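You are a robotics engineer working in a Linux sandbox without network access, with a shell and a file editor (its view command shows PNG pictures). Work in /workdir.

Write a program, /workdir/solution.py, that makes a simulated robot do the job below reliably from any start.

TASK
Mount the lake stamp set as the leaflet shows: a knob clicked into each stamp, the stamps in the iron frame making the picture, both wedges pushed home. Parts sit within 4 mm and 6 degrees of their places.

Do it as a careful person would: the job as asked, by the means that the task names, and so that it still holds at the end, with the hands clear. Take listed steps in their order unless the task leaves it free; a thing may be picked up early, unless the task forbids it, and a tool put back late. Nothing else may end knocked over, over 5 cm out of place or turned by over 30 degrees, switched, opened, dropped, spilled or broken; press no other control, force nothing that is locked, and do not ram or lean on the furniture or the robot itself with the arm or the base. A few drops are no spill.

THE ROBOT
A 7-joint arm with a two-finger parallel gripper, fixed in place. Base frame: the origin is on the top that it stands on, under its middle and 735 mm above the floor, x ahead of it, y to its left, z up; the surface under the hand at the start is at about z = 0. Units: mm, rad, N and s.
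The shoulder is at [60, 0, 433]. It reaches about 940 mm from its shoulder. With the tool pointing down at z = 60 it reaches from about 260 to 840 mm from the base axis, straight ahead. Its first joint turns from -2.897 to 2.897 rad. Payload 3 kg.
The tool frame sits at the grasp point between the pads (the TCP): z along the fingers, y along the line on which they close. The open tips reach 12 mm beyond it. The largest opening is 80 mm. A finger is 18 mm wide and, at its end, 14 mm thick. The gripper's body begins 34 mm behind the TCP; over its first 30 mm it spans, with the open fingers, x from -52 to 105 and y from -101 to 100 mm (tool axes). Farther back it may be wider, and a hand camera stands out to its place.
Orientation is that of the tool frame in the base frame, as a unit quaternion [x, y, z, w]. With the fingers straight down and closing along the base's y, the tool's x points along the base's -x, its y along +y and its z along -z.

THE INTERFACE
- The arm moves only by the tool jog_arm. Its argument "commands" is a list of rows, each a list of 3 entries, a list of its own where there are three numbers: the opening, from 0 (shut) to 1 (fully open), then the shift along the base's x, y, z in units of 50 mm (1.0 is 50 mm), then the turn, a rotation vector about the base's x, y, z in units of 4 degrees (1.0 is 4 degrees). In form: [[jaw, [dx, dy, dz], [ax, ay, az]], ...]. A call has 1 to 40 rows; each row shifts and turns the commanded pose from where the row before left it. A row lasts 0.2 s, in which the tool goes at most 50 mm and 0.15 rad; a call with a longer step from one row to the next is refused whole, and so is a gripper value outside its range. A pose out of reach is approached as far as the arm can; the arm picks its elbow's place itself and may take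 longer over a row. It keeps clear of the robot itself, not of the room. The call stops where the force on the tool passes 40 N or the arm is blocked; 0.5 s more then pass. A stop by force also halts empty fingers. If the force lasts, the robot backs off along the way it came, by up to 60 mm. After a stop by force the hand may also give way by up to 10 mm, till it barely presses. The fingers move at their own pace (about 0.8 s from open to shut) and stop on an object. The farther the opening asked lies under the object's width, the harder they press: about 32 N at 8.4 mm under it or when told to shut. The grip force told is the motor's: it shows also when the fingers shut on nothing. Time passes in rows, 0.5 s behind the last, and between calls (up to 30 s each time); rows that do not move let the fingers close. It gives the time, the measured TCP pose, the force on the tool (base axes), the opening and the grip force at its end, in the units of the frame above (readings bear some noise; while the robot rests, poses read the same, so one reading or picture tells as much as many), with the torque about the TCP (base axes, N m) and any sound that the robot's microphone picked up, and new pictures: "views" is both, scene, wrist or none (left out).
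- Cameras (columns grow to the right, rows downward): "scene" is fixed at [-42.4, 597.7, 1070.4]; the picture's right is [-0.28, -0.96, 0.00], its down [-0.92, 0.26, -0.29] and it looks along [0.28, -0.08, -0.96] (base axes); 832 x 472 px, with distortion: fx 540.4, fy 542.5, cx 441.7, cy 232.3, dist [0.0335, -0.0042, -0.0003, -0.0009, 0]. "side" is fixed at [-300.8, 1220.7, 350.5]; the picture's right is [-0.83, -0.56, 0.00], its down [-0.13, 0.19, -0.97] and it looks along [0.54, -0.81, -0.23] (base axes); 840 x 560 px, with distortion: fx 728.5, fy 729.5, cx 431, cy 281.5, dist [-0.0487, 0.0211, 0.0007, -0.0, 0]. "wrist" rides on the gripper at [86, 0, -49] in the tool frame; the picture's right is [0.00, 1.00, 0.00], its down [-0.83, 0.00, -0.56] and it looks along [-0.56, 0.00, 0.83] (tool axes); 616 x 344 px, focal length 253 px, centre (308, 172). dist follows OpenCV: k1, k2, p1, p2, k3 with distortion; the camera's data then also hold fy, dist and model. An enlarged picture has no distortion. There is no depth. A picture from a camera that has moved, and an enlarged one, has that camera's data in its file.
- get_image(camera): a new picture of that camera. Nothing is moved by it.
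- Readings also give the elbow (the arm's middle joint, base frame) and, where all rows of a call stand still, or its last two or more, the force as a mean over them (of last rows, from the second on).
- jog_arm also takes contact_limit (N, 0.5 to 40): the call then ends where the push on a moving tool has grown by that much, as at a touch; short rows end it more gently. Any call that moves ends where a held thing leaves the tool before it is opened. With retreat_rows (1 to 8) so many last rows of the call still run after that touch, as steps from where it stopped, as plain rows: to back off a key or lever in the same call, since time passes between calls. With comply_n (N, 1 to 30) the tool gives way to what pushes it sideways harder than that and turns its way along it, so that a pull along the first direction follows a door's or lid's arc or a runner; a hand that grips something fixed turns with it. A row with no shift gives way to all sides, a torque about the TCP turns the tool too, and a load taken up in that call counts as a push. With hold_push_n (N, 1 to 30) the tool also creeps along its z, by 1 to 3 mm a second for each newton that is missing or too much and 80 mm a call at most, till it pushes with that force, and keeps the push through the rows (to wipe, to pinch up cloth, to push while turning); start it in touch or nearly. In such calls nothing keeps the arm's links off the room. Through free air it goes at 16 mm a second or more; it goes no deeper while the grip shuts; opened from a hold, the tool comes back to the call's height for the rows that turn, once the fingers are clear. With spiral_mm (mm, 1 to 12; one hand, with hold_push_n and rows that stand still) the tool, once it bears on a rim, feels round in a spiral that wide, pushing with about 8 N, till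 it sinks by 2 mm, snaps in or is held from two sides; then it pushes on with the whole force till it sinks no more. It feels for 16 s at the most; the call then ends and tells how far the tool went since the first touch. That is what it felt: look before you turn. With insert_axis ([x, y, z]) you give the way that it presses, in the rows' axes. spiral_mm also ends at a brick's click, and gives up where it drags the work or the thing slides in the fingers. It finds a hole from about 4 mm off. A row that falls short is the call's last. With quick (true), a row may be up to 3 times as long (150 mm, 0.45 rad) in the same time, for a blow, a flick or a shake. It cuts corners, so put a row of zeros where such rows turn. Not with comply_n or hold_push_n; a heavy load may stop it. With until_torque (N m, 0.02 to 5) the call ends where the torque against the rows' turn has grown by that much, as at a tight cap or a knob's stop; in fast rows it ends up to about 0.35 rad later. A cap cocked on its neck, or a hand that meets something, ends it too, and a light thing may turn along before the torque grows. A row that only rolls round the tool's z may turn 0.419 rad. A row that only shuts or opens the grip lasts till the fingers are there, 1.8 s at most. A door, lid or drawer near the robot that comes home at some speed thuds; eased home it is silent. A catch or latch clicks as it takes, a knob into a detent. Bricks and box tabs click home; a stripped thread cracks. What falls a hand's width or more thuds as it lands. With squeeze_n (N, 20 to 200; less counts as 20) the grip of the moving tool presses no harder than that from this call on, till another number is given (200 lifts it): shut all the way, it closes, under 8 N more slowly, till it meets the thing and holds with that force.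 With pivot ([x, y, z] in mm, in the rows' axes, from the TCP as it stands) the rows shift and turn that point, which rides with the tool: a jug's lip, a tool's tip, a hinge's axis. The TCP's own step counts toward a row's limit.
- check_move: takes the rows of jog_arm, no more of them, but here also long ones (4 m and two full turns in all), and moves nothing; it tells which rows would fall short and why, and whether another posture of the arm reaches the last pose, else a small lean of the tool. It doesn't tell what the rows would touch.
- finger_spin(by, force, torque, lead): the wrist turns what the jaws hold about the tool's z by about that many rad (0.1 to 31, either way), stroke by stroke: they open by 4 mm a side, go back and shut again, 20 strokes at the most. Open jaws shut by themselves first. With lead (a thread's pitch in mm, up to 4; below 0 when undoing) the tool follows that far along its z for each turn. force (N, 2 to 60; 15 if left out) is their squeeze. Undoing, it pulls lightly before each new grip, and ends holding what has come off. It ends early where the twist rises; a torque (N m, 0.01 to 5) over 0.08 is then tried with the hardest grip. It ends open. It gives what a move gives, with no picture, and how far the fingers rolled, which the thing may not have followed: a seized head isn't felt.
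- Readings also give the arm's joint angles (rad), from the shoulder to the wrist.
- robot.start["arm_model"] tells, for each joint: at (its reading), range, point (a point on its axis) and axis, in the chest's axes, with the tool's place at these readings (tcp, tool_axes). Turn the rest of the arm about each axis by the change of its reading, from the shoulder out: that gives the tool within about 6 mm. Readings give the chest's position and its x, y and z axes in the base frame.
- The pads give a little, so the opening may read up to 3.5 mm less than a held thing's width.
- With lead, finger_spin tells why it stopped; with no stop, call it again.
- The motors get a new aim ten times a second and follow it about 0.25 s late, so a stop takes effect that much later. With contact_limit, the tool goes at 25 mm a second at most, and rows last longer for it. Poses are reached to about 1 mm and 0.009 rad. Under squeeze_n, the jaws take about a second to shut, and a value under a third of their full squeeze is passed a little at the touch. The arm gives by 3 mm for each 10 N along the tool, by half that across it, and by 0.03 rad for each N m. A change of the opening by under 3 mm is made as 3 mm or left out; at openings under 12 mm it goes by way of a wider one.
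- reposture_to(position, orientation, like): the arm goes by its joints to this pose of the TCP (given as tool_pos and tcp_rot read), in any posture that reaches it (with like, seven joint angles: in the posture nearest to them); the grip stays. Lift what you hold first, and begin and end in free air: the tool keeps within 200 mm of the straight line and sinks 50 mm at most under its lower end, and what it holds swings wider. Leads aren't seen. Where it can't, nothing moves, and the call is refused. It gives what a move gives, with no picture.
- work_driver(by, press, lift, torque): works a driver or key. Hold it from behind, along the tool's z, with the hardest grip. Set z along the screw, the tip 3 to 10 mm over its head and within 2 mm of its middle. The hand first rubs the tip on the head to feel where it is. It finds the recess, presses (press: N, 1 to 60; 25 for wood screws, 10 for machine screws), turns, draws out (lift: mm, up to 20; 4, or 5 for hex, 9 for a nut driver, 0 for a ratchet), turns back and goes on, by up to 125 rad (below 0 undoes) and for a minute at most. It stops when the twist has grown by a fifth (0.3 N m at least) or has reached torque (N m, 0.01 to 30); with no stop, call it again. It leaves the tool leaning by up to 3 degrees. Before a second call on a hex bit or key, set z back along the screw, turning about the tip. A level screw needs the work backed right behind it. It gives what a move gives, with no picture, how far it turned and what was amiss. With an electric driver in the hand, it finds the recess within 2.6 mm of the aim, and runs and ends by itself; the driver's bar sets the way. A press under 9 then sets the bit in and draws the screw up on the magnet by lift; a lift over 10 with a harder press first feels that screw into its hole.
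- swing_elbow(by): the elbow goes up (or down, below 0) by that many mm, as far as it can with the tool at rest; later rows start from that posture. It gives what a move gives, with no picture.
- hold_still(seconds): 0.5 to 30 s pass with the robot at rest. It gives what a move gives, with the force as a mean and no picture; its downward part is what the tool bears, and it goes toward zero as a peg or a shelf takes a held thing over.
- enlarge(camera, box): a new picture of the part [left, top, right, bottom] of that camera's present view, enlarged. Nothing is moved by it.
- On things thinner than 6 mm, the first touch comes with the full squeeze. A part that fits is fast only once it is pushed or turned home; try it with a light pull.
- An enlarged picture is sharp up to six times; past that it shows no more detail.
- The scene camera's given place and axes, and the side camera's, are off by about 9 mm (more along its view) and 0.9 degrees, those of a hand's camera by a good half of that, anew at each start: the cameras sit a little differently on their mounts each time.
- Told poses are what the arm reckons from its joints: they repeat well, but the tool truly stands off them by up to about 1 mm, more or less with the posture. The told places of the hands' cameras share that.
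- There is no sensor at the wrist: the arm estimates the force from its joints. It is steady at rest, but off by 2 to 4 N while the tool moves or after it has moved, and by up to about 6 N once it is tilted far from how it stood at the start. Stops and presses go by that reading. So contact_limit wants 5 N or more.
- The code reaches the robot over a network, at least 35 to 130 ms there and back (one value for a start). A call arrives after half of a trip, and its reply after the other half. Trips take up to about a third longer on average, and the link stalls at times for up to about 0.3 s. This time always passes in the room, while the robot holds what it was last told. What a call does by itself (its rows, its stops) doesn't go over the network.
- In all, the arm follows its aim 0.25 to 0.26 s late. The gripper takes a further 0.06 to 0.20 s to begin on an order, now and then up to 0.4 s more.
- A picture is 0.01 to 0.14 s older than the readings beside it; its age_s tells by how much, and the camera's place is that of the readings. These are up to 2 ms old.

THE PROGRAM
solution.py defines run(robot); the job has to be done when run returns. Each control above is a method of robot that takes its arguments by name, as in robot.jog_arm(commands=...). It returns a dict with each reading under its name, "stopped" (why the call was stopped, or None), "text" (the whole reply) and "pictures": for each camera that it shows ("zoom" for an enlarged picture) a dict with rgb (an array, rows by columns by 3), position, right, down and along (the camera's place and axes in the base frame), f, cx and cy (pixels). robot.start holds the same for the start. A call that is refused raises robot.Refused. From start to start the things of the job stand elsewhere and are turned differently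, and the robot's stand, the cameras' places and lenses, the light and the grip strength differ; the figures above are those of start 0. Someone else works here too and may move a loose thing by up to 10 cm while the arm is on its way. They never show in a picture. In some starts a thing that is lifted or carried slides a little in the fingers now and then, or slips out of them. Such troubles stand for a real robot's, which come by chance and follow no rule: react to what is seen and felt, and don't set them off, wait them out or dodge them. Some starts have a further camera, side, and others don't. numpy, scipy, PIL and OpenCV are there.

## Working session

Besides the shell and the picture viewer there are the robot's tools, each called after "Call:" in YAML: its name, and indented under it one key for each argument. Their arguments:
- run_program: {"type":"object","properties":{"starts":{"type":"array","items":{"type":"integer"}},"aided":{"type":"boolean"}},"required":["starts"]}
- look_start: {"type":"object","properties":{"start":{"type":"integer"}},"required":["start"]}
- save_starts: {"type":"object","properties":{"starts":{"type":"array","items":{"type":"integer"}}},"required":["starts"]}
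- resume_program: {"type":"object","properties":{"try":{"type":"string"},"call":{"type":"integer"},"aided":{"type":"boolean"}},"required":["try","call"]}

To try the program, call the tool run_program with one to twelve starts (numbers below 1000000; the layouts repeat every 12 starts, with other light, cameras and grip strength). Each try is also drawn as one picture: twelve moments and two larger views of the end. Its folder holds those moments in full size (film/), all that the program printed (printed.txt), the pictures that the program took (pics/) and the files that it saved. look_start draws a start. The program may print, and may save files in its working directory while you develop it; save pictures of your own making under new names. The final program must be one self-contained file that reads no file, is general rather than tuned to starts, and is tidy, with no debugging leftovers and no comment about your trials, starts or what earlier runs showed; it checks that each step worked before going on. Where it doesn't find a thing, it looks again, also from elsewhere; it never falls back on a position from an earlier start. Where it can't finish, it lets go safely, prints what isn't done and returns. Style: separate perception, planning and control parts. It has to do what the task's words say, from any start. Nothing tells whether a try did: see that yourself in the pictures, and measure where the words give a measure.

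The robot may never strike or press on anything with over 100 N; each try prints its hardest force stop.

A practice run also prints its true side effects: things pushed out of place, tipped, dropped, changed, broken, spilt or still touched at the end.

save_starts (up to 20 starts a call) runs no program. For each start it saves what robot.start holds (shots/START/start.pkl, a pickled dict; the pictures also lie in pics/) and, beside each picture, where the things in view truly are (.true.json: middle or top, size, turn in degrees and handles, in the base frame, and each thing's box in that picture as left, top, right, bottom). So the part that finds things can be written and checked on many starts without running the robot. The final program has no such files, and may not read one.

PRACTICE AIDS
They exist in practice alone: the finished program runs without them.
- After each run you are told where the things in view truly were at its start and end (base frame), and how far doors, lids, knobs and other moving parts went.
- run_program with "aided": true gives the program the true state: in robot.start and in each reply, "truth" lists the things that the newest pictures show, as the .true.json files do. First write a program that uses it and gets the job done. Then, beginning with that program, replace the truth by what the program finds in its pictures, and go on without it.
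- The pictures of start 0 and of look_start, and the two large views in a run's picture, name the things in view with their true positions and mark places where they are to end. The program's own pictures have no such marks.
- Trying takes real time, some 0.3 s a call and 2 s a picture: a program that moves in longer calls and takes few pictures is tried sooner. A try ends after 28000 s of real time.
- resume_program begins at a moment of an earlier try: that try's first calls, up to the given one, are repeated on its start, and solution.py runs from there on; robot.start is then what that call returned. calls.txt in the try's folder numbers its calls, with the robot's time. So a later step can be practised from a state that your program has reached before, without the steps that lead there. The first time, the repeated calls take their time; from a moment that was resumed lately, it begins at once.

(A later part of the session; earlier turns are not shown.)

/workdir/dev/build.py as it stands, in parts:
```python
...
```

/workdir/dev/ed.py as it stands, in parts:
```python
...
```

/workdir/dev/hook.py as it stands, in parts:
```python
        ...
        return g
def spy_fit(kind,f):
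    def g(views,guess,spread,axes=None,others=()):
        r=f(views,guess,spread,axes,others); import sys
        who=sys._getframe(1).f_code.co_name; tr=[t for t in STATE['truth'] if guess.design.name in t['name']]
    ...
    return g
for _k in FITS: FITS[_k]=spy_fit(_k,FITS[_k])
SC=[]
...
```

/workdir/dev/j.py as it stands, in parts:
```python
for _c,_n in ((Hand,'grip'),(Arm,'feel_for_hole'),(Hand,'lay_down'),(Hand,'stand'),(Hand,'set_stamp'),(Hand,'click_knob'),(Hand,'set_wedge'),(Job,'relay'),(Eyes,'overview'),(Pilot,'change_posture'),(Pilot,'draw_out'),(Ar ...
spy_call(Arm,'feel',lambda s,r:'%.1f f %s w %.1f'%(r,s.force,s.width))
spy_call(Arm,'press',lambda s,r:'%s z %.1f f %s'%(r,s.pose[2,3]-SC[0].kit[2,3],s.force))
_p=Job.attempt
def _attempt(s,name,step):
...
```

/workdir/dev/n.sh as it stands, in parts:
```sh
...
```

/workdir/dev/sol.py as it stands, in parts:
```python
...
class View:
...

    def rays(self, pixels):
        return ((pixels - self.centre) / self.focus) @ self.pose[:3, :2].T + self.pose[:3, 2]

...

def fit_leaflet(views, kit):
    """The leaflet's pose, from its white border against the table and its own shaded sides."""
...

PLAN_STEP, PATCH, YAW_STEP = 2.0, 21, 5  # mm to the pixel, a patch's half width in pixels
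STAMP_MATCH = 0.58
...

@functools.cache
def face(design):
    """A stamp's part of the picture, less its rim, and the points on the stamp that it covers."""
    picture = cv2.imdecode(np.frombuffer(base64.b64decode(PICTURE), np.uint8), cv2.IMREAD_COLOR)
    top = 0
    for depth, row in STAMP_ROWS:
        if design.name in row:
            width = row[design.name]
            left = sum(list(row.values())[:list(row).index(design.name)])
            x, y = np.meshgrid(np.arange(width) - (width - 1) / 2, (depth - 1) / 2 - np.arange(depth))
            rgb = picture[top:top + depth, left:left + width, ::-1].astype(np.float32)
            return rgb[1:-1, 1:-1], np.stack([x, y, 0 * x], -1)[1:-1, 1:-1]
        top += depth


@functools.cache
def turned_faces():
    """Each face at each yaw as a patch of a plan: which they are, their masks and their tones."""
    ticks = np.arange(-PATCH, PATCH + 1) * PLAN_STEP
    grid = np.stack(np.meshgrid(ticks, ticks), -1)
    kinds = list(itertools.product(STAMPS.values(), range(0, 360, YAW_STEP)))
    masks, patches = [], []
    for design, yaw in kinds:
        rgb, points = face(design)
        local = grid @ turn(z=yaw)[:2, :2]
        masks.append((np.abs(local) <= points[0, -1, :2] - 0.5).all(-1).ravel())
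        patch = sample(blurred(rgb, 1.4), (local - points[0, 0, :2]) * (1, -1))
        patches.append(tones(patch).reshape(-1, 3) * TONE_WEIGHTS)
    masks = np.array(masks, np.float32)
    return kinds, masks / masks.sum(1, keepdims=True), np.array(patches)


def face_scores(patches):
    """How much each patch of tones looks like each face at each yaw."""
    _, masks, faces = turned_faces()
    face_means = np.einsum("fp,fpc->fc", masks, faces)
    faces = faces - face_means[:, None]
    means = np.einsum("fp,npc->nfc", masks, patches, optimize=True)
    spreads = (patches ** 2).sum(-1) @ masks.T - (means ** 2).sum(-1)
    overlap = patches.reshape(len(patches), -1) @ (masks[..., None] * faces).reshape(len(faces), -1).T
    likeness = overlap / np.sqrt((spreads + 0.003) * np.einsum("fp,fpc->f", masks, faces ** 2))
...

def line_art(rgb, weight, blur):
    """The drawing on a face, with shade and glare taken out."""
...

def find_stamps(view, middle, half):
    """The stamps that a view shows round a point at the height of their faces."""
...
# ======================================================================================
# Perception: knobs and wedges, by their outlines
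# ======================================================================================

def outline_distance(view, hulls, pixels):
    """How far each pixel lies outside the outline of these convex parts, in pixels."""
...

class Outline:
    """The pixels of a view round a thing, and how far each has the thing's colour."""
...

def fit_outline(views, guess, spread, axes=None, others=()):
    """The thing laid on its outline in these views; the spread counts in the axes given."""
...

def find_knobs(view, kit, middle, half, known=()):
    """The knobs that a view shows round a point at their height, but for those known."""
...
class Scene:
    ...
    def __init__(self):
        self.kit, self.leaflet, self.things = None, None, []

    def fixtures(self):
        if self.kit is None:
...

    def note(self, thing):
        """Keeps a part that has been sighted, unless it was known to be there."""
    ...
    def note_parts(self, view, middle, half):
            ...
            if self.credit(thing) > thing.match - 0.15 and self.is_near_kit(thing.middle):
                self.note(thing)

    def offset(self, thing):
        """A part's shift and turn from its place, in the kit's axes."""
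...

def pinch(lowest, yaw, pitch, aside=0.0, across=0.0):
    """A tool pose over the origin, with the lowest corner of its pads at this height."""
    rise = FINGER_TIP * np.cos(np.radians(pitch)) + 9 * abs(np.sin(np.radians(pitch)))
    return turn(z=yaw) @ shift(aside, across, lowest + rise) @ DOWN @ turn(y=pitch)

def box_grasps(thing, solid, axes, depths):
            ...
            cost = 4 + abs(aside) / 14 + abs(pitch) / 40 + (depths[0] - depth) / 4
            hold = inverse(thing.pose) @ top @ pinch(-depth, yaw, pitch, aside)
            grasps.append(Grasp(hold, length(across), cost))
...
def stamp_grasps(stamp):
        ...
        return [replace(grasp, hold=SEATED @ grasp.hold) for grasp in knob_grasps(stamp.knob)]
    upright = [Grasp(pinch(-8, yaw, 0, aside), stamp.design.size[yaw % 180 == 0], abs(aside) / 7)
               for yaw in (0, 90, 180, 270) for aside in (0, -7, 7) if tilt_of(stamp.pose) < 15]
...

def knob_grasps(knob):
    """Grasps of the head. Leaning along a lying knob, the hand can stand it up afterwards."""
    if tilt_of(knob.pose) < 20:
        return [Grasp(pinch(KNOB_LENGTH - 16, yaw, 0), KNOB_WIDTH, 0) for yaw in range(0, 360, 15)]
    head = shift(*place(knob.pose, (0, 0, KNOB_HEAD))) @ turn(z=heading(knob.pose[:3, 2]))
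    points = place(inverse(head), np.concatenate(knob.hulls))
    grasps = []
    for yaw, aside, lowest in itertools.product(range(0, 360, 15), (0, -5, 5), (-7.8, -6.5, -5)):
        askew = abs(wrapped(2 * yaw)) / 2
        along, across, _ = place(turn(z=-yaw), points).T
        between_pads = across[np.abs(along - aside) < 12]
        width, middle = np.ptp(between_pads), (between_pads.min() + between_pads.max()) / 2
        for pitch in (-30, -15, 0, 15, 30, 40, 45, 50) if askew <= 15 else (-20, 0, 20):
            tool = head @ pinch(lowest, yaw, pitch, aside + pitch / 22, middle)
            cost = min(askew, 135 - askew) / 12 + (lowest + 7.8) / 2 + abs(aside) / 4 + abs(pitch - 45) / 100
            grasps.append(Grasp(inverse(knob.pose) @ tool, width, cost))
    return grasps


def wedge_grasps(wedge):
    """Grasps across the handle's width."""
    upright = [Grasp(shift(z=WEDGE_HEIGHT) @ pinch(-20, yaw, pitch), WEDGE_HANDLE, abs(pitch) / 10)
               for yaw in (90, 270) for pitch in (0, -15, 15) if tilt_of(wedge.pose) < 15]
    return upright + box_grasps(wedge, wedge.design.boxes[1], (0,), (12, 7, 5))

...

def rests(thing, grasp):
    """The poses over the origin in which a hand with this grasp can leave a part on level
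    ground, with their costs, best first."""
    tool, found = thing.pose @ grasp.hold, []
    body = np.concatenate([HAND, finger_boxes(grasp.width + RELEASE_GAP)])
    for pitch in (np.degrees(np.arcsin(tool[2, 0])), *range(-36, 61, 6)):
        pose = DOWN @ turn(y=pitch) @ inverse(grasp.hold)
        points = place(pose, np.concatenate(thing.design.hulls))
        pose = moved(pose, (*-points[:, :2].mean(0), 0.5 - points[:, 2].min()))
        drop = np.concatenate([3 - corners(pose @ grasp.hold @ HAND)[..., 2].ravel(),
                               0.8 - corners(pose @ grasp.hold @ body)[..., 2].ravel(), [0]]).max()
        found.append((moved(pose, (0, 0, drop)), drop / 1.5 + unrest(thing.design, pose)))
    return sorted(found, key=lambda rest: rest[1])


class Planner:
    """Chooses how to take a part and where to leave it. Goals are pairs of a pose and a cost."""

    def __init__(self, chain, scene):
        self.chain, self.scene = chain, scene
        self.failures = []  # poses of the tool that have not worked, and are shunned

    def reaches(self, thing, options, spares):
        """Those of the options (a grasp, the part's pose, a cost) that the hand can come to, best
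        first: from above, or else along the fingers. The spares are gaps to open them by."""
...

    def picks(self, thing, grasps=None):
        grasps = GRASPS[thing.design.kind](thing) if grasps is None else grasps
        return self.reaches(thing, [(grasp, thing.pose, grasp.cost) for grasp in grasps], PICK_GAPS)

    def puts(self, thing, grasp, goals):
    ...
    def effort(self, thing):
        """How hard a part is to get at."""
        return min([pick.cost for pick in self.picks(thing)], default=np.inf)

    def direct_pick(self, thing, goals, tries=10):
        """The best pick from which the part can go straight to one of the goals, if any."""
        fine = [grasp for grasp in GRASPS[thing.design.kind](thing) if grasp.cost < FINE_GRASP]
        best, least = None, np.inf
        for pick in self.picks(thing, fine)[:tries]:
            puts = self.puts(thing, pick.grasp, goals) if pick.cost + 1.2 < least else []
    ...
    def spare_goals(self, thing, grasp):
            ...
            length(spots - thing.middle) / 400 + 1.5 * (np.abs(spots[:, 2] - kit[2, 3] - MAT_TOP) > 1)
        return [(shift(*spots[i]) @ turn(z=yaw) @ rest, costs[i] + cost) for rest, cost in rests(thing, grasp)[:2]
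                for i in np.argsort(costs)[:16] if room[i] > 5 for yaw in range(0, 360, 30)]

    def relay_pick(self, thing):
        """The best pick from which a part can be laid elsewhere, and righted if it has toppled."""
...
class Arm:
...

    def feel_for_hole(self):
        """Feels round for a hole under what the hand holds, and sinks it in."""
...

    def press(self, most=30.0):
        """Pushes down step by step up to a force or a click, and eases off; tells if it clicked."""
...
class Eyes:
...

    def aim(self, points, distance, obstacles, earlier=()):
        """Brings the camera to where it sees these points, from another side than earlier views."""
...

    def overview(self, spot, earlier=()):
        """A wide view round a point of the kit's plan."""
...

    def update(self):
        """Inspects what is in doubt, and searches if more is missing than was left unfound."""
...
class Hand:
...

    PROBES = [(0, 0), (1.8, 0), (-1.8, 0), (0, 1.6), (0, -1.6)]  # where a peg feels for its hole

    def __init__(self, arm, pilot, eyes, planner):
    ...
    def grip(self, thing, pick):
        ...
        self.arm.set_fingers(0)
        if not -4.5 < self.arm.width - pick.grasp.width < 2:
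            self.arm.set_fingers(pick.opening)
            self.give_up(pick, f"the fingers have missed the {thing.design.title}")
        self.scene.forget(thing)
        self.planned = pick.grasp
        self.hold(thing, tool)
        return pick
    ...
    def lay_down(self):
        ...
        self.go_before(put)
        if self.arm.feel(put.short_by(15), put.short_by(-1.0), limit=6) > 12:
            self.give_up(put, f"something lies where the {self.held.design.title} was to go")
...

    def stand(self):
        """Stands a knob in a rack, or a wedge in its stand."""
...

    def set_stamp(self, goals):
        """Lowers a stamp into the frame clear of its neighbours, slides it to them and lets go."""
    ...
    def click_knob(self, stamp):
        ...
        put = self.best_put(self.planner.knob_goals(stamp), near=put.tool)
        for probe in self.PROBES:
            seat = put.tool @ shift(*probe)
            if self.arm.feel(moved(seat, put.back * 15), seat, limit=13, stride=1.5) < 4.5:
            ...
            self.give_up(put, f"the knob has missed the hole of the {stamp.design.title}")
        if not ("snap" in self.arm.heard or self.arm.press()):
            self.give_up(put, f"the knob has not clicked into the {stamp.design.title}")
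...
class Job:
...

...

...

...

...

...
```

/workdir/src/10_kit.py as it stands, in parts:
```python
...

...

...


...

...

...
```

View /workdir/dev/a.png

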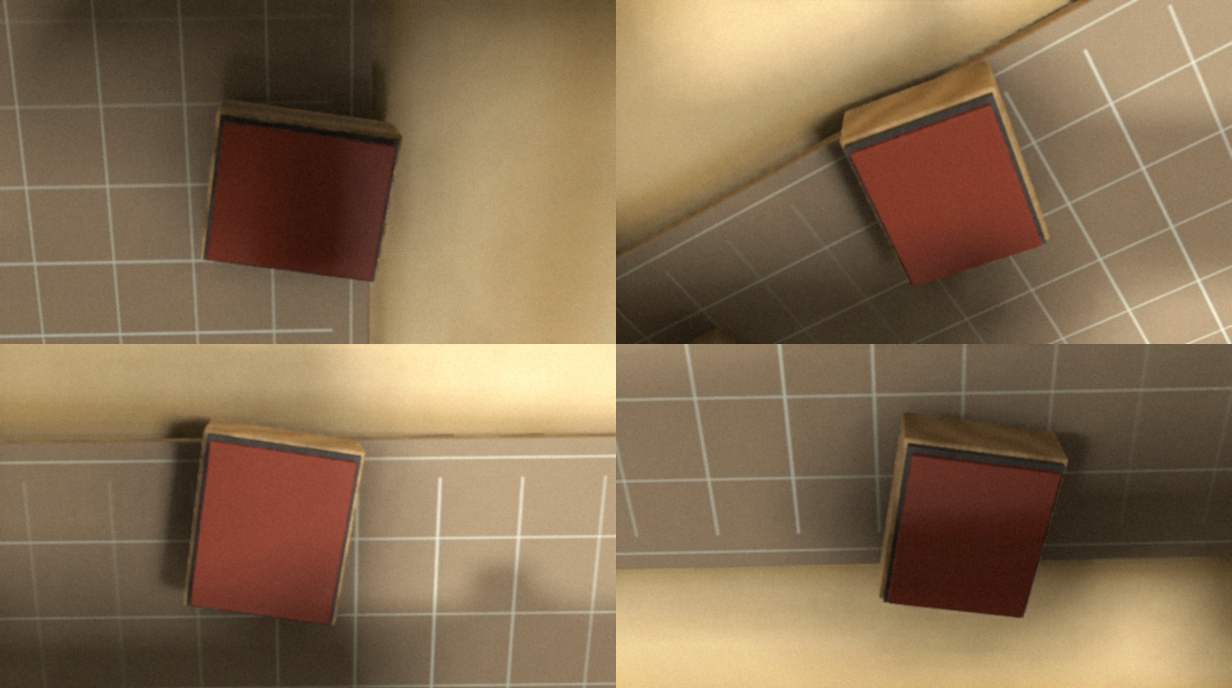

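```bash
cd /workdir/dev; cat > _e.py <<'EOF'
from ed import *
# ---------- kit
sub('10_','''    hulls: list  # the points of each of its convex parts
''','''    hulls: list  # the points of each of its convex parts
    painted: list  # the same for what has its one strong colour: of a stamp, the red rubber
''')
sub('10_','''            designs[name] = Design(name, "stamp", (width, depth), boxes, corners(boxes), home)
''','''            rubber = corners(np.array([slab(0, 0, width - 2, depth - 2, 1 - STAMP_HEIGHT, -STAMP_HEIGHT)]))
            designs[name] = Design(name, "stamp", (width, depth), boxes, corners(boxes), rubber, home)
''')
sub('10_','boxes, corners(boxes), home)\n\n\nSTAMPS','boxes, corners(boxes), corners(boxes), home)\n\n\nSTAMPS')
between('10_','KNOB = Design(','WEDGES = ','''KNOB_HULLS = [lathe(KNOB_PROFILE[:3]), lathe(KNOB_PROFILE[3:6]), lathe(KNOB_PROFILE[5:])]
KNOB_BOXES = np.array([slab(0, 0, 7.5, 7.5, 10), slab(0, 0, 12, 12, 23, 10), slab(0, 0, 17, 17, 41, 23)])
KNOB = Design("knob", "knob", (KNOB_WIDTH, KNOB_WIDTH), KNOB_BOXES, KNOB_HULLS, KNOB_HULLS)
''')
sub('10_','''KNOB_SLOPE, KNOB_LYING_HEIGHT = 9.0, 7.4  # of its axis and its middle, as it lies on a level top
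''','''KNOB_SLOPE, KNOB_LYING_HEIGHT = 9.0, 7.4  # of its axis and its middle, as it lies on peg and head
''')
sub('10_','''    @property
    def middle(self):''','''    @property
    def painted(self):
        return [place(self.pose, hull) for hull in self.design.painted]

    @property
    def middle(self):''')
between('10_','def lying_knob','','''def lying_knob(x, y, ground, yaw, slope=KNOB_SLOPE):
    """The pose of a knob whose middle lies over a point; the yaw runs from its peg to its head."""
    height = np.interp(slope, (0, KNOB_SLOPE), (KNOB_WIDTH / 2, KNOB_LYING_HEIGHT))
    return shift(x, y, ground + height) @ turn(z=yaw) @ turn(y=90 - slope) @ shift(z=-KNOB_LENGTH / 2)
''')
sub('20_','''    def rays(self, pixels):''','''    def facing(self, pose):
        """The cosine of the angle between a pose's z axis and its way to the camera."""
        return unit(origin(self.pose) - origin(pose)) @ pose[:3, 2]

    def rays(self, pixels):''')
# ---------- frame
sub('21_','''def fit_leaflet(''','''def follow_frame(views, kit):
    """The kit's pose, should its mat have slid a little; None if the frame's edges are unclear."""
    step = np.zeros(6)
    for reach, slide in ((3.0, 10), (2.0, 0), (1.0, 0)):
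        now = kit @ nudge(step)
        rims = [Edges(view, view.rgb[..., 0] - view.rgb[..., 2] * (reach > 1), now, *frame_edges(view, now),
                      (0, 0, 1), reach, slide) for view in views]

        def misses(x):
            return 2 * np.concatenate([edges.misses(kit @ nudge(x)) for edges in rims])

        step = best_step(misses, (10, 10, 0.01, 0.01, 0.01, 3), step, "cauchy")
    clear = (np.abs(misses(step)) < 1.4).sum() > 0.45 * sum(edges.sought for edges in rims)
    return kit @ shift(*step[:2]) @ turn(z=step[5]) if clear else None


def fit_leaflet(''')
# ---------- stamps
between('22_','@functools.cache\ndef turned_faces','def line_art','''@functools.cache
def turned_faces(design):
    """A face as a patch at each yaw: the masks, the mean tones, and the tones less these."""
    rgb, points = face(design)
    local = np.array([PATCH[:, :2] @ turn(z=yaw)[:2, :2] for yaw in FACE_YAWS])
    masks = (np.abs(local) <= points[0, -1, :2] - 0.5).all(-1).astype(np.float32)
    masks /= masks.sum(1, keepdims=True)
    patches = tones(sample(blurred(rgb, 1.4), (local - points[0, 0, :2]) * (1, -1))) * TONE_WEIGHTS
    means = np.einsum("fp,fpc->fc", masks, patches)
    return masks, means, patches - means[:, None]


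def face_scores(patches, design):
    """How much each patch of tones looks like a stamp's face at each yaw."""
    masks, face_means, faces = turned_faces(design)
    means = np.einsum("fp,npc->nfc", masks, patches, optimize=True)
    spreads = (patches ** 2).sum(-1) @ masks.T - (means ** 2).sum(-1)
    overlap = patches.reshape(len(patches), -1) @ (masks[..., None] * faces).reshape(len(faces), -1).T
    likeness = overlap / np.sqrt((spreads + 0.003) * np.einsum("fp,fpc->f", masks, faces ** 2))
    return likeness - 0.4 * length((means - face_means)[..., 1:])


def guess_stamps(view, middle, half, designs, leans):
    """Likely stamps round a point at the height of their holes: faces tried on each dark spot."""
    rgb, seen, points = view.plan(middle, half, PLAN_STEP)
    light = tones(blurred(rgb, 0.5))[..., 0]
    holes = points[peaks((blurred(light, 3.0) - blurred(light, 1.2) - 0.02) * seen, 7, int(8 + half / 7))]
    tone = tones(blurred(view.rgb, 1.3 * view.scale(middle))) * TONE_WEIGHTS
    guesses = []
    for lean in leans:
        spots = (holes[:, None] + place(lean, plan_grid(1))).reshape(-1, 3)
        spots = spots[unit(origin(view.pose) - spots) @ lean[:3, 2] > 0.35]
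        if len(spots):
            patches = sample(tone, view.project(spots[:, None] + place(lean, PATCH)))
            for design in designs:
                scores = face_scores(patches, design)
                spot, yaw = np.unravel_index(scores.argmax(), scores.shape)
                guesses.append(Thing(design, shift(*spots[spot]) @ lean @ turn(z=FACE_YAWS[yaw]), scores.max()))
    return sorted([guess for guess in guesses if guess.match > 0.3], key=lambda guess: -guess.match)


''')
between('22_','PLAN_STEP, PATCH','@functools.cache\ndef face','''PLAN_STEP = 2.0  # mm to the pixel
FACE_YAWS = range(0, 360, 5)
TONE_WEIGHTS = np.array([1.0, 2.0, 1.5], np.float32)
LEANS = [turn(z=yaw) @ turn(y=tilt) for tilt, step in ((0, 360), (28, 60), (58, 36), (88, 30))
         for yaw in range(0, 360, step)]


def plan_grid(reach):
    """Points round the origin, so many pixels of a plan to each side."""
    ticks = np.arange(-reach, reach + 1) * PLAN_STEP
    return np.array([(x, y, 0) for y in ticks for x in ticks])


PATCH = plan_grid(21)


''')
between('22_','def find_stamps','','''def find_stamps(view, middle, half, designs, toppled=False):
    """Those of these stamps whose faces a view shows round a point at their usual height. Toppled
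    ones may lean any way, or lie on something."""
    guesses = guess_stamps(view, middle, half, designs, LEANS if toppled else LEANS[:1])
    if toppled:
        higher = view.on_plane(view.project(middle), middle + (0, 0, 24))
        guesses = guesses[:3] + guess_stamps(view, higher, half, designs, LEANS)[:3]
    spread = (10, 10, 15, 20, 20, 15) if toppled else (10, 10, 3, 8, 8, 15)
    found = [fit_stamp([view], guess, spread) for guess in guesses]
    return sorted([stamp for stamp in found if stamp.match > 0.58], key=lambda stamp: -stamp.match)
''')
# ---------- outlines
sub('24_','# Perception: knobs and wedges, by their outlines','# Perception: knobs, wedges and the rubber of stamps, by the outline of their colour')
between('24_','class Outline:','def fit_outline','''def is_alike(other, design):
    """Whether a thing shows the colour that a design is found by."""
    return other.design.kind != "stamp" and COLOURS[other.design.kind] is COLOURS[design.kind]


class Outline:
    """The pixels of a view round a thing, and how far each has the thing's colour."""

    def __init__(self, view, thing, others, reach):
        self.view, self.design, kind = view, thing.design, thing.design.kind
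        self.scale = view.scale(thing.middle)
        ring = view.project(np.concatenate(thing.painted))
        spacing = max(1.0, 0.2 * reach * self.scale)
        ticks = [np.arange(low - reach * self.scale, high + reach * self.scale, spacing)
                 for low, high in zip(ring.min(0), ring.max(0))]
        pixels = np.stack(np.meshgrid(*ticks), -1)
        colour = COLOURS[kind](sample(blurred(view.rgb, 0.4 * spacing), pixels)).ravel()
        pixels = pixels.reshape(-1, 2)
        distance = outline_distance(view, thing.painted, pixels)
        near = np.abs(distance) < reach * self.scale
        _, across, axis = thing.pose[:3, :3].T
        flank = np.cross(axis, np.cross(axis, origin(view.pose) - thing.middle))
        normal = {"knob": flank, "wedge": across, "stamp": axis}[kind]
        spots = view.on_plane(pixels, np.concatenate(thing.painted).mean(0), normal)
        unlike = [other.pose @ other.design.boxes for other in others if not is_alike(other, self.design)]
        keep = near & (view.sees(spots, np.concatenate([NO_BOXES, *unlike])) | view.shows(pixels) & (colour > 0.8))
        for other in others:
            if is_alike(other, self.design) and length(other.middle - thing.middle) < 130:
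                keep &= outline_distance(view, other.hulls, pixels) > np.minimum(distance, self.scale)
        self.pixels, self.colour, self.share = pixels[keep], colour[keep], keep.sum() / max(1, near.sum())

    def cover(self, pose, softness=0.4):
        """How far each pixel would have the colour with the thing in this pose."""
        hulls = [place(pose, hull) for hull in self.design.painted]
        distance = outline_distance(self.view, hulls, self.pixels) / self.scale
        return 0.5 - 0.5 * np.tanh(distance / (softness + 0.6 / self.scale))


''')
sub('24_','''def outline_distance(''','''COLOURS = {"knob": redness, "wedge": yellowness, "stamp": redness}


def outline_distance(''')
between('24_','def find_knobs','','''def find_knobs(view, kit, middle, half, known):
    """What may be knobs round a point at their height, but for those known."""
    knobs = guess_knobs(view, kit, middle, half, known)
    for index, guess in enumerate(knobs):
        others = [*known, *knobs[:index], *knobs[index + 1:]]
        knobs[index] = fit_outline([view], guess, (6, 6, 0.3, 2, 2, 20), others=others)
    return [knob for knob in knobs if knob.match > 0.4]


def settled(views, knob, kit, others):
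    """The knob as it would rest, lying level or standing in a rack, if that fits about as well."""
    x, y, _ = knob.middle
    ground, yaw = ground_height(kit, knob.middle), heading(knob.pose[:3, 2])
    poses = [lying_knob(x, y, ground, yaw, slope) for slope in (KNOB_SLOPE, 0)]
    if length(place(kit, RACK_HOLES) - origin(knob.pose)).min() < 15 and tilt_of(knob.pose) < 20:
        poses = [shift(x, y, kit[2, 3] + RACK_TOP) @ SEATED]
    rests = [fit_outline(views, Thing(KNOB, pose), (3, 3, 0.03, 0.03, 0.03, 8), others=others) for pose in poses]
    rest = max(rests, key=lambda rest: rest.match)
    return rest if rest.match > knob.match - 0.05 else knob


class Patches:
    """The patches of a design's colour in a view, but for those of known things, largest first."""

    def __init__(self, view, design, point, known):
        self.view, self.step = view, max(1, int(0.7 * view.scale(point)))
        pixels = np.stack(np.meshgrid(*[np.arange(0, edge, self.step) for edge in view.size]), -1)
        self.free = np.ones(pixels.shape[:2], bool)
        for other in known:
            if is_alike(other, design) and view.shows(view.project(other.middle), -50):
                distance = outline_distance(view, other.hulls, pixels.reshape(-1, 2))
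                self.free &= distance.reshape(self.free.shape) > 1 + view.scale(other.middle)
        colour = COLOURS[design.kind](sample(blurred(view.rgb, 0.7 * self.step), pixels))
        _, self.labels, stats, middles = cv2.connectedComponentsWithStats(np.uint8((colour > 0.5) & self.free))
        self.middles = middles[1:] * self.step
        self.points = view.on_plane(self.middles, point)
        self.areas = stats[1:, cv2.CC_STAT_AREA] * (self.step / view.scale(self.points)) ** 2

    def nearest(self, point):
        """Which patch is the most likely one to belong to a thing at this point."""
        return (np.minimum(self.areas, 1500) / (length(self.points - point) + 20)).argmax()

    def overlaps(self, index, design, poses):
        """How well the design's outline in each pose covers a patch."""
        patch, scores = self.labels == index + 1, []
        rings = [np.int32(8 * self.view.project(place(poses, hull)) / self.step) for hull in design.painted]
        for parts in zip(*rings):
            drawn = np.zeros(patch.shape, np.uint8)
            for ring in parts:
                cv2.fillConvexPoly(drawn, cv2.convexHull(ring), 1, shift=3)
            cover = drawn.view(bool) & self.free
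            scores.append(np.count_nonzero(cover & patch) / np.count_nonzero(cover | patch))
        return np.array(scores)


def fit_patch(views, design, point, others):
    """A part in any attitude and at any height, laid on the patch of its colour nearest to a point."""
    patches = [Patches(view, design, point, others) for view in views]
    if not all(len(each.areas) for each in patches):
        return Thing(design, shift(*point))
    chosen = [(each, each.nearest(point)) for each in patches]
    rays = [unit(each.view.rays(each.middles[index])) for each, index in chosen]
    across = np.array([np.eye(3) - np.outer(ray, ray) for ray in rays])
    eyes = np.array([origin(view.pose) for view in views])
    heart = np.linalg.solve(across.sum(0) + 1e-4 * np.eye(3), np.einsum("vij,vj->i", across, eyes) + 1e-4 * point)
    centre = shift(*-np.average(origin(design.boxes), 0, np.linalg.det(design.boxes)))
    if design.kind == "stamp":
        centre = shift(z=STAMP_HEIGHT)
    chance, best = np.random.default_rng(0), np.array([shift(*heart)])
    for count, spread in ((1200, (0, 360)), (60, (3, 8)), (50, (1.5, 4))):
        moves = np.tile(np.eye(4), (count, 1, 1))
        moves[1:, :3, 3] = chance.normal(0, spread[0], (count - 1, 3))
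        moves[1:, :3, :3] = Rotation.from_rotvec(chance.normal(0, spread[1], (count - 1, 3)), True).as_matrix()
        tries = (best[:, None] @ moves).reshape(-1, 4, 4)
        scores = sum(each.overlaps(index, design, tries @ centre) for each, index in chosen) / len(views)
        if design.kind == "stamp":
            scores *= ((eyes[0] - origin(tries)) * tries[:, :3, 2]).sum(1) < 0
        best = tries[np.argsort(-scores)[:8]]
    found = fit_outline(views, Thing(design, best[0] @ centre), (6, 6, 6, 15, 15, 15), others=others)
    found.match = min(found.match, scores.max() + 0.1)
    return found


def fit_part(views, guess, spread, axes=None, others=()):
    """A part laid on what these views show of it: a stamp's face, or else the part's colour."""
    by_face = guess.design.kind == "stamp" and views[0].facing(guess.pose) > 0
    return (fit_stamp if by_face else fit_outline)(views, guess, spread, axes, others)
''')
# ---------- scene
sub('30_','''        self.kit, self.leaflet, self.things = None, None, []
''','''        self.kit, self.leaflet, self.things = None, None, []
        self.mirages = []  # sightings that a closer look has not borne out
''')
between('30_','    def note(self','    def offset','''    def follow(self, kit):
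        """Takes over a new pose of the kit; the parts on its mat have moved with it."""
        for thing in self.things:
            if ground_height(self.kit, thing.middle) > self.kit[2, 3] + 1:
                thing.pose = kit @ inverse(self.kit) @ thing.pose
        self.kit = kit

    def note(self, thing):
        """Keeps a part that has been sighted, if it can be real and is not known better."""
        rivals = [old for old in self.all_of(thing.design)
                  if thing.design is not KNOB or length(old.middle - thing.middle) < 11]
        doubts = [old for old in self.mirages if length(old.middle - thing.middle) < 20]
        real = self.is_near_kit(thing.middle) and self.credit(thing) > thing.match - 0.15 and len(doubts) < 2
        if real and not any(old.inspected or old.knobbed or old.match > thing.match for old in rivals):
            self.things = [old for old in self.things if old not in rivals] + [thing]

    def note_parts(self, view, middle, half):
        """Keeps the parts that a view shows lying as usual round a point on the mat."""
        sure = [thing.design for thing in self.things if thing.inspected]
        stamps = [design for design in STAMPS.values() if design not in sure]
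        for thing in (*find_stamps(view, middle + (0, 0, STAMP_HEIGHT - 2), half, stamps),
                      *find_knobs(view, self.kit, middle + (0, 0, KNOB_LYING_HEIGHT), half, self.knobs())):
            if thing.design is not KNOB or not all(knob.inspected for knob in self.all_of(KNOB)) or \\
                    KNOB in self.missing():
                self.note(thing)

    def note_toppled(self, view, middle, half, design):
        """Keeps what may be a missing part in an unusual attitude: by its face, or by its colour."""
        point = middle + (0, 0, STAMP_HEIGHT)
        if design.kind == "stamp":
            for stamp in find_stamps(view, point, half, [design], toppled=True):
                self.note(stamp)
        patches = Patches(view, design, point, self.knobs() + self.things)
        least = {"knob": 90, "stamp": 250, "wedge": 500}[design.kind]
        spots = patches.points[(patches.areas > least) & (patches.areas < 25 * least)]
        for spot in spots[np.argsort(length(spots - point))]:
            if length(spot - point) < half and design in self.missing():
                thing = Thing(design, turn(x=180 if design.kind == "stamp" else 90))
                self.note(replace(thing, pose=moved(thing.pose, spot - thing.middle)))

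''')
sub('30_','''            if thing.design is not KNOB or not all(knob.inspected for knob in self.all_of(KNOB)) or \\
                    KNOB in self.missing():
                self.note(thing)
''','''            self.note(thing)
''')
# ---------- eyes
between('64_','    def aim(','    def overview','''    def aim(self, points, distance, obstacles, earlier=(), sides=()):
        """Brings the camera to where it sees these points: from another place than earlier views,
        and from one of these sides, of which the first is best."""
        target, kit_yaw = np.mean(points, axis=0), heading(self.scene.kit[:3, 0])
        stances = list(itertools.product((0, 80), range(0, 360, 30), (-25, -10, 5, 20, 35, 50)))
        poses = np.array([looking_at(target, distance + more, kit_yaw + yaw, pitch)
                          for more, yaw, pitch in stances])
        cameras = poses @ CAMERA
        costs = np.array([more / 60 + abs(pitch - 15) / 40 for more, _, pitch in stances])
        costs += [4 * hidden(origin(camera), points, obstacles).mean() for camera in cameras]
        for view in earlier:
            costs += 6 * ramp(length(cameras[:, :3, 2] - view.pose[:3, 2]), 0.65, 0.2)
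        if len(sides):
            costs += np.min([rank + 12 * ramp(-cameras[:, :3, 2] @ side, 0.7, 0.2)
                             for rank, side in enumerate(sides)], axis=0)
        self.pilot.take_viewpoint(poses, costs)

''')
between('64_','    def update(','','''    def follow_kit(self):
        """Measures the frame anew, since the mat that it stands on can slide."""
        top, views = place(self.scene.kit, (0, 0, FRAME_TOP)), []
        rim = place(self.scene.kit, rim_points(*FRAME_OUTER, spacing=60)[0]) + (0, 0, 1)
        self.arm.set_fingers(FULL_OPENING)
        for _ in range(2):
            self.aim(rim, 220, self.scene.obstacles(), views)
            views.append(View(self.picture(top, 115), self.arm.pose @ self.camera))
        kit = follow_frame(views, self.scene.kit)
        if kit is not None and separation(kit, self.scene.kit) > 1.2:
            self.scene.follow(kit)

    def update(self):
        """Inspects what is in doubt, and searches if more is missing than was left unfound."""
        self.inspect_new()
        if self.scene.missing() != self.unfound:
            self.search()

    def search(self):
        """Looks for the missing parts, first round the hand, and inspects what it finds."""
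        scene, earlier, self.scene.mirages = self.scene, {}, []
        here = tuple(place(inverse(scene.kit), origin(self.arm.pose))[:2])
        stations = sorted(self.STATIONS, key=lambda spot: length(np.subtract(spot, here)))
        for spot in [here] * (3 if len(scene.missing()) < 3 else 0) + stations + self.FURTHER + stations:
            if not scene.missing():
                break
            try:
                view = self.overview(spot, earlier.setdefault(spot, []))
            except Setback:
                continue
            earlier[spot].append(view)
            middle = place(scene.kit, (*spot, MAT_TOP))
            scene.note_parts(view, middle, 240)
            if spot == here or len(earlier) >= len(stations) or not scene.missing():
                self.inspect_new()
                for design in scene.missing():
                    scene.note_toppled(view, middle, 200, design)
                self.inspect_new()
        self.unfound = scene.missing()

    def inspect_new(self):
        """Inspects the parts that were only sighted or have been touched, the nearest first."""
        while new := [thing for thing in self.scene.things if not thing.inspected]:
            self.inspect(min(new, key=lambda thing: length(thing.middle - origin(self.arm.pose))))

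    def close_views(self, thing):
        """Views of a part from two places, as far as they can be reached; of a stamp, of one side."""
        views, points = [], corners(thing.pose @ thing.design.boxes).reshape(-1, 3)
        points = thing.middle + 0.6 * (points - thing.middle) + (0, 0, 4)
        sides = [thing.pose[:3, 2], -thing.pose[:3, 2]] if thing.design.kind == "stamp" else []
        for _ in range(2):
            try:
                self.aim(points, max(170, 1.3 * thing.design.size[0]), self.scene.obstacles(thing), views, sides)
            except Setback:
                break
            views.append(self.view(thing))
            sides = [side for side in sides if side @ views[0].pose[:3, 2] < 0]
        return views

    def inspect(self, thing):
        """Measures a part from close by; it is forgotten if it isn't there."""
        scene, views = self.scene, self.close_views(thing)
        others, found = scene.neighbours(thing), replace(thing, match=0.0)
        if views:
            found = fit_part(views, thing, (6, 6, 4, 12, 12, 12), shift(*thing.middle), others)
        if views and scene.credit(found) < SURE_MATCH and not thing.knobbed:
            found = max(found, *self.other_fits(views, thing, others), key=scene.credit)
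        if views and found.design is KNOB:
            found = settled(views, found, scene.kit, others)
        self.accept(thing, found)

    def other_fits(self, views, thing, others):
        """What else the views may show: the part in another attitude, or for red a missing part."""
        if thing.design.kind == "stamp" and views[0].facing(thing.pose) > 0:
            guesses = find_stamps(views[0], origin(thing.pose), 45, [thing.design], toppled=True)
            return [fit_stamp(views, guess, (6, 6, 6, 12, 12, 12), None, others) for guess in guesses[:1]] + [thing]
        colour = COLOURS[thing.design.kind]
        designs = {thing.design, *[design for design in self.scene.missing() if COLOURS[design.kind] is colour]}
        return [fit_patch(views, design, thing.middle, others) for design in designs]

    def accept(self, thing, found):
        """Takes over what a close look has found of a part, and tells whether that was good."""
        good = self.scene.credit(found) > GOOD_MATCH[found.design.kind]
        thing.inspected = True
        if good:
            thing.design, thing.pose = found.design, found.pose
        elif not thing.knobbed:
            self.scene.forget(thing)
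            self.scene.mirages.append(thing)
        return good

    def check(self, thing, held=None):
        """Measures a part once more, at the height and tilt known, if the hand's camera sees it."""
        view, others = self.view(thing), self.scene.neighbours(thing) + [held] * (held is not None)
        points = thing.middle + 0.6 * (np.concatenate(thing.hulls) - thing.middle) + (0, 0, 3)
        edge_on = thing.design.kind == "stamp" and abs(view.facing(thing.pose)) < 0.4
        if edge_on or held is None and view.sees(points, self.scene.obstacles(thing)).mean() < 0.6:
            return
        found = fit_part([view], thing, (3, 3, 0.1, 0.15, 0.15, 4), shift(*thing.middle), others)
        if self.scene.credit(found) < GOOD_MATCH[thing.design.kind] - 0.1:
            thing.inspected = False
            raise Setback(f"the {thing.design.title} is not where it was")
        thing.pose = found.pose

    def check_held(self, thing):
        """Sees whether a part has slid down or swung between the fingers. One view cannot tell
        small changes well, nor show a knob in the fingers' shade: these are left to touch."""
        if thing.design is KNOB:
            return
        axes = shift(*origin(self.arm.pose)) @ turn(z=heading(self.arm.pose[:3, 1]))
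        others = [other for other in self.scene.neighbours(thing) if other.design.kind == "wedge"]
        found = fit_part([self.view(thing)], thing, (0.3, 0.12, 4, 8, 0.6, 0.6), axes, others)
        if found.match > 0.65 and separation(found.pose, thing.pose) > 6:
            thing.pose = found.pose
''')
sub('64_','[:1]] + [thing]','[:1]]')
sub('64_','found = max(found, *self.other_fits(views, thing, others), key=scene.credit)','found = max([found, *self.other_fits(views, thing, others)], key=scene.credit)')
sub('24_','''def fit_part(''','''GOOD_MATCH, SURE_MATCH = {"stamp": 0.55, "knob": 0.62, "wedge": 0.55}, 0.8


def fit_part(''')
# ---------- grasps
sub('44_','def pinch(','@functools.cache\ndef pinch(')
between('44_','def knob_grasps','def wedge_grasps','''def knob_grasps(knob):
    """Grasps of the head; leaning along a lying knob, the hand can stand it up afterwards. Askew
    or end to end, it can still be drawn out of a tight place."""
    if tilt_of(knob.pose) < 20:
        return [Grasp(pinch(KNOB_LENGTH - 16, yaw, 0), KNOB_WIDTH, 0) for yaw in range(0, 360, 15)]
    head = shift(*place(knob.pose, (0, 0, KNOB_HEAD))) @ turn(z=heading(knob.pose[:3, 2]))
    points, into = place(inverse(head), np.concatenate(knob.hulls)), inverse(knob.pose) @ head
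    grasps = []
    for yaw, aside in itertools.product(range(0, 360, 10), (0, -4, 4)):
        askew = abs(wrapped(2 * yaw)) / 2
        along, across, _ = place(turn(z=-yaw), points).T
        centre = aside + (along.min() + along.max()) / 2 * (askew > 50)
        between_pads = across[np.abs(along - centre) < 12]
        width, middle = np.ptp(between_pads), (between_pads.min() + between_pads.max()) / 2
        pitches = (-30, -15, 0, 15, 30, 40, 45, 50) if askew <= 10 else (-40, -25, -12, 0, 12, 25, 40)
        for pitch, lowest in itertools.product(pitches, (-7.8, -6.5, -5) if askew <= 50 else (-7.8, -7)):
            hold = into @ turn(z=yaw) @ shift(centre + pitch / 22, middle) @ pinch(lowest, 0, pitch)
            lean = 1.2 * (0.85 + hold[2, 2]) if askew <= 10 else abs(pitch) / 25
            cost = np.interp(askew, (0, 10, 20, 40, 60, 80, 90), (0, 0.8, 2.5, 4, 8, 4.5, 3.5))
            grasps.append(Grasp(hold, width, cost + lean + (lowest + 7.8) / 2 + abs(aside) / 3))
    return grasps


''')
sub('44_','''@functools.cache
def pinch(lowest, yaw, pitch, aside=0.0, across=0.0):''','''@functools.cache
def pinch(lowest, yaw, pitch):''')
sub('44_','shift(aside, across, lowest + rise)','shift(z=lowest + rise)')
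sub('44_','top @ pinch(-depth, yaw, pitch, aside)','top @ shift(aside) @ pinch(-depth, yaw, pitch)')
sub('44_','Grasp(pinch(-8, yaw, 0, aside), stamp','Grasp(pinch(-8, yaw, 0) @ shift(aside), stamp')
between('44_','def rests(','class Planner','''def rests(thing, grasp):
    """The poses over the origin in which a hand with this grasp can leave a part on level
    ground, with their costs, best first."""
    pitch = np.degrees(np.arcsin((thing.pose @ grasp.hold)[2, 0]))
    tools = np.array([DOWN @ turn(y=pitch), *[pinch(0, 0, pitch) for pitch in range(-36, 61, 6)]])
    points = place(tools @ inverse(grasp.hold), np.concatenate(thing.design.hulls))
    tools[:, :3, 3] -= np.column_stack([points[..., :2].mean(1), points[..., 2].min(1) - 0.5])
    lowest = [corners(tools[:, None] @ body)[..., 2].min((1, 2))
              for body in (HAND, finger_boxes(grasp.width + RELEASE_GAP))]
    drops = np.maximum(np.maximum(3 - lowest[0], 0.8 - lowest[1]), 0)
    tools[:, 2, 3] += drops
    found = [(pose, drop / 1.5 + unrest(thing.design, pose)) for pose, drop in zip(tools @ inverse(grasp.hold), drops)]
    return sorted(found, key=lambda rest: rest[1])


def next_grasp(thing):
    """The grasp that takes a lying part on best: to mount it, or to right it if it has toppled."""
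    grasps = sorted(GRASPS[thing.design.kind](thing), key=lambda grasp: grasp.cost)
    if grasps[0].cost < FINE_GRASP:
        return grasps[0]
    return min(grasps, key=lambda grasp: grasp.cost + rests(thing, grasp)[0][1])


''')
sub('44_','''    def picks(self, thing, grasps=None):
        grasps = GRASPS[thing.design.kind](thing) if grasps is None else grasps
        return self.reaches(thing, [(grasp, thing.pose, grasp.cost) for grasp in grasps], PICK_GAPS)
''','''    def picks(self, thing, dearest=np.inf):
        options = [(grasp, thing.pose, grasp.cost) for grasp in GRASPS[thing.design.kind](thing)]
        return self.reaches(thing, [option for option in options if option[2] < dearest], PICK_GAPS)
''')
sub('44_','''        return min([pick.cost for pick in self.picks(thing)], default=np.inf)
''','''        picks = self.picks(thing, FINE_GRASP) or self.picks(thing)
        return picks[0].cost if picks else np.inf
''')
sub('44_','''        fine = [grasp for grasp in GRASPS[thing.design.kind](thing) if grasp.cost < FINE_GRASP]
''','')
sub('44_','self.picks(thing, fine)[:tries]','self.picks(thing, FINE_GRASP)[:tries]')
between('44_','        return [(shift(*spots[i]) @ turn(z=yaw) @ rest','    def relay_pick','''        rest, _ = rests(thing, grasp)[0]
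        poses = [(shift(*spots[i]) @ turn(z=yaw) @ rest, costs[i])
                 for i in np.argsort(costs)[:16] if room[i] > 5 for yaw in range(0, 360, 30)]
        onward, lift = next_grasp(Thing(thing.design, rest)), shift(z=1)
        picks = self.reaches(thing, [(onward, lift @ pose, cost) for pose, cost in poses], PICK_GAPS[-2:])
        return [(inverse(lift) @ pick.part, pick.cost) for pick in picks] + [(pose, cost + 10) for pose, cost in poses]

''')
# ---------- control
between('60_','    def feel_for_hole','    def press','')
sub('66_','''    PROBES = [(0, 0), (1.8, 0), (-1.8, 0), (0, 1.6), (0, -1.6)]  # where a peg feels for its hole
''','''    PROBES = [(0, 0), (1.8, 0), (-1.8, 0), (0, 1.6), (0, -1.6), (3.8, 0), (-3.8, 0)]  # to feel for a hole
''')
sub('66_','''        if not -4.5 < self.arm.width - pick.grasp.width < 2:
''','''        as_planned = -4.5 < self.arm.width - pick.grasp.width < 2
        if not (as_planned or thing.design is KNOB and pick.grasp.cost >= FINE_GRASP and self.arm.width > 8):
''')
sub('66_','''        self.planned = pick.grasp
''','''        self.planned = pick.grasp if as_planned else replace(pick.grasp, width=self.arm.width + 10)
''')
sub('66_','''        if self.arm.feel(put.short_by(15), put.short_by(-1.0), limit=6) > 12:''','''        if self.arm.feel(put.short_by(28), put.short_by(-1.0), limit=6) > 25:''')
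between('66_','    def stand(','    def set_stamp','''    def sink(self, put, limit):
        """Feels for the hole under what the hand holds, lifting it between tries, and sinks it in."""
        axes = turn(z=heading(put.tool[:3, 1]) - 90)
        for probe in self.PROBES:
            seat = moved(put.tool, place(axes, (*probe, 0)))
            if self.arm.feel(moved(seat, put.back * 15), seat, limit=limit, stride=1.5) < 4.5:
                return
            self.arm.move(moved(self.arm.pose, put.back * 6))
        self.give_up(put, f"the {self.held.design.title} has missed its hole")

    def stand(self):
        """Stands a knob in a rack, or a wedge in its stand."""
        put = self.bring(self.planner.rack_goals(self.held))
        self.sink(put, limit=8)
        self.leave(put, put.part)

''')
between('66_','        for probe in self.PROBES:\n            seat = put.tool @ shift','        if not ("snap"','''        self.sink(put, limit=13)
''')
sub('80_','PATIENCE = 14','PATIENCE = 20')
sub('80_','''            print(f"{name}: {setback}")
''','''            print(f"{name}: {setback}")
            self.upset = True
''')
sub('80_','''        self.eyes.update()
''','''        self.eyes.update()
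        if self.upset:
            self.upset = False
            self.eyes.follow_kit()
''')
sub('80_','''        self.hand = Hand(self.arm, self.pilot, self.eyes, self.planner)
''','''        self.hand = Hand(self.arm, self.pilot, self.eyes, self.planner)
        self.upset = False  # something has gone wrong since the kit was last measured
''')
sub('dev/hook.py','''def spy_fit(kind,f):
    def g(views,guess,spread,axes=None,others=()):
''','''def spy_fit(f):
    def g(views,guess,spread,axes=None,others=()):
        kind=guess.design.kind
''')
sub('dev/hook.py','for _k in FITS: FITS[_k]=spy_fit(_k,FITS[_k])','fit_part=spy_fit(fit_part)')
sub('dev/j.py',"(Arm,'feel_for_hole'),","(Eyes,'search'),")
sub('dev/j.py',"_p=Job.attempt","""spy_call(Arm,'set_fingers',lambda s,r:'%.1f'%s.width) if 0 else 0
_a=Eyes.accept
def _accept(s,t,f):
    r=_a(s,t,f); tr=[x for x in STATE['truth'] if f.design.name in x['name']]; x=min(tr,key=lambda x:length(x['centre']-f.middle)) if tr else None
    note('  accept',r,f.design.name,'m%.2f'%f.match,'at',place(inverse(SC[0].kit),f.middle),'tilt %.0f'%tilt_of(f.pose),*(['err',f.middle-x['centre'],'tt',x.get('tilt')] if x and (f.design is not KNOB or length(f.middle-x['centre'])<15) else [])); return r
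Eyes.accept=_accept
_h=Hand.hold
def _hold(s,t=None,tool=None):
    if t is not None and s.held is None: note('  hold w %.1f of %.1f'%(s.arm.width,s.planned.width))
    _h(s,t,tool)
Hand.hold=_hold
_f=follow_frame
def follow_frame(v,k):
    r=_f(v,k); note('  follow',None if r is None else (origin(inverse(k)@r),turn_between(k,r)[2].round(2))); return r
_p=Job.attempt""")
sub('dev/n.sh','''press$\\|PRINT"''','''press$\\|PRINT\\|fit inspect\\|scene [0-9]\\|SETBACK in relay"''')
EOF
python3 _e.py; cd ..; python3 dev/build.py hook.py j.py; cd dev; cat > t4.py <<'EOF'
from common import *
F=fits('016_start6'); sc=scene_file('/workdir/runs/016_start6/end.pkl'); ims=[]
for i in (25,26):
    e=F[i]; V=views(e); g=Thing(KNOB,e['guess'])
    for d in (KNOB,*[STAMPS[n] for n in ('cloud','bird','peak','ripple')]):
        t0=time.time(); f=fit_patch(V,d,g.middle,[]); print(i,d.name,round(f.match,2),round(sc.credit(f),2),f.middle,tilt_of(f.pose).round(),round(time.time()-t0,1))
F=fits('017_start1'); sc=scene_file('/workdir/runs/017_start1/end.pkl'); e=F[82]; V=views(e); t0=time.time()
r=find_stamps(V[0],origin(e['guess']),45,[STAMPS['shore']],True); print([(round(x.match,2),x.middle) for x in r],time.time()-t0,e['truth'])
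f=fit_stamp(V,r[0],(6,6,6,12,12,12)); print(f.match,f.middle,tilt_of(f.pose))
F=fits('022_start3'); sc=scene_file('/workdir/runs/022_start3/end.pkl')
for i in (62,63,70,72,74,92,93,100):
    e=F[i]; V=views(e); g=Thing(KNOB,e['guess']); t0=time.time()
    if len(V)<2: continue
    f=fit_patch(V,KNOB,g.middle,others(e)); s=settled(V,f,sc.kit,others(e)); print(i,round(f.match,2),tilt_of(f.pose).round(),round(s.match,2),tilt_of(s.pose).round(),s.middle-e['truth']['centre'],e['truth']['tilt'],round(time.time()-t0,1))
EOF
python3 t4.py
```

```text
25 knob 0.54 0.54 [538.38 312.99  28.82] 81.0 0.3
25 cloud 0.84 0.84 [535.91 312.11  14.93] 178.0 0.1
25 bird 0.6 0.15 [536.74 311.34  11.11] 162.0 0.1
25 peak 0.6 0.34 [536.14 311.73  12.69] 169.0 0.2
25 ripple 0.65 0.6 [535.93 313.53  16.18] 172.0 0.2
26 knob 0.55 0.55 [536.95 314.75  27.39] 84.0 0.3
26 cloud 0.82 0.82 [536.02 312.38  15.04] 177.0 0.1
26 bird 0.64 0.35 [534.02 313.23   9.6 ] 161.0 0.2
26 peak 0.57 0.55 [535.83 313.03  12.48] 169.0 0.2
26 ripple 0.63 0.63 [536.98 310.96  17.49] 171.0 0.2
[(0.96, array([264.95, 386.75,  39.59])), (0.96, array([264.88, 386.67,  37.5 ])), (0.96, array([262.33, 384.83,  39.1 ])), (0.93, array([265.47, 387.83,  38.79])), (0.92, array([263.25, 383.18,  39.  ])), (0.84, array([265.86, 387.22,  28.93]))] 1.3452181816101074 {'name': 'shore stamp', 'centre': [262.0, 385.0, 39.0], 'size': [67.0, 31.0, 20.0], 'yaw': -54.0, 'tilt': 4, 'foot_top_z': [27.0, 52.0]}
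0.958087146282196 [262.65 384.91  39.8 ] 5.512720261917945
63 0.89 82.0 0.86 81.0 [-121.95  120.51  -27.92] 0 0.5
70 0.88 87.0 0.87 90.0 [-0.77 -0.18  0.19] 90 0.5
72 0.89 81.0 0.86 81.0 [-0.78  0.47  0.08] 81 0.6
74 0.89 1.0 0.89 1.0 [-0.85  0.42 -1.71] 0 0.4
93 0.84 67.0 0.84 67.0 [ 137.91 -217.6   -32.7 ] 0 0.8
100 0.89 1.0 0.85 0.0 [-0.05 -0.37  0.19] 0 0.4
```

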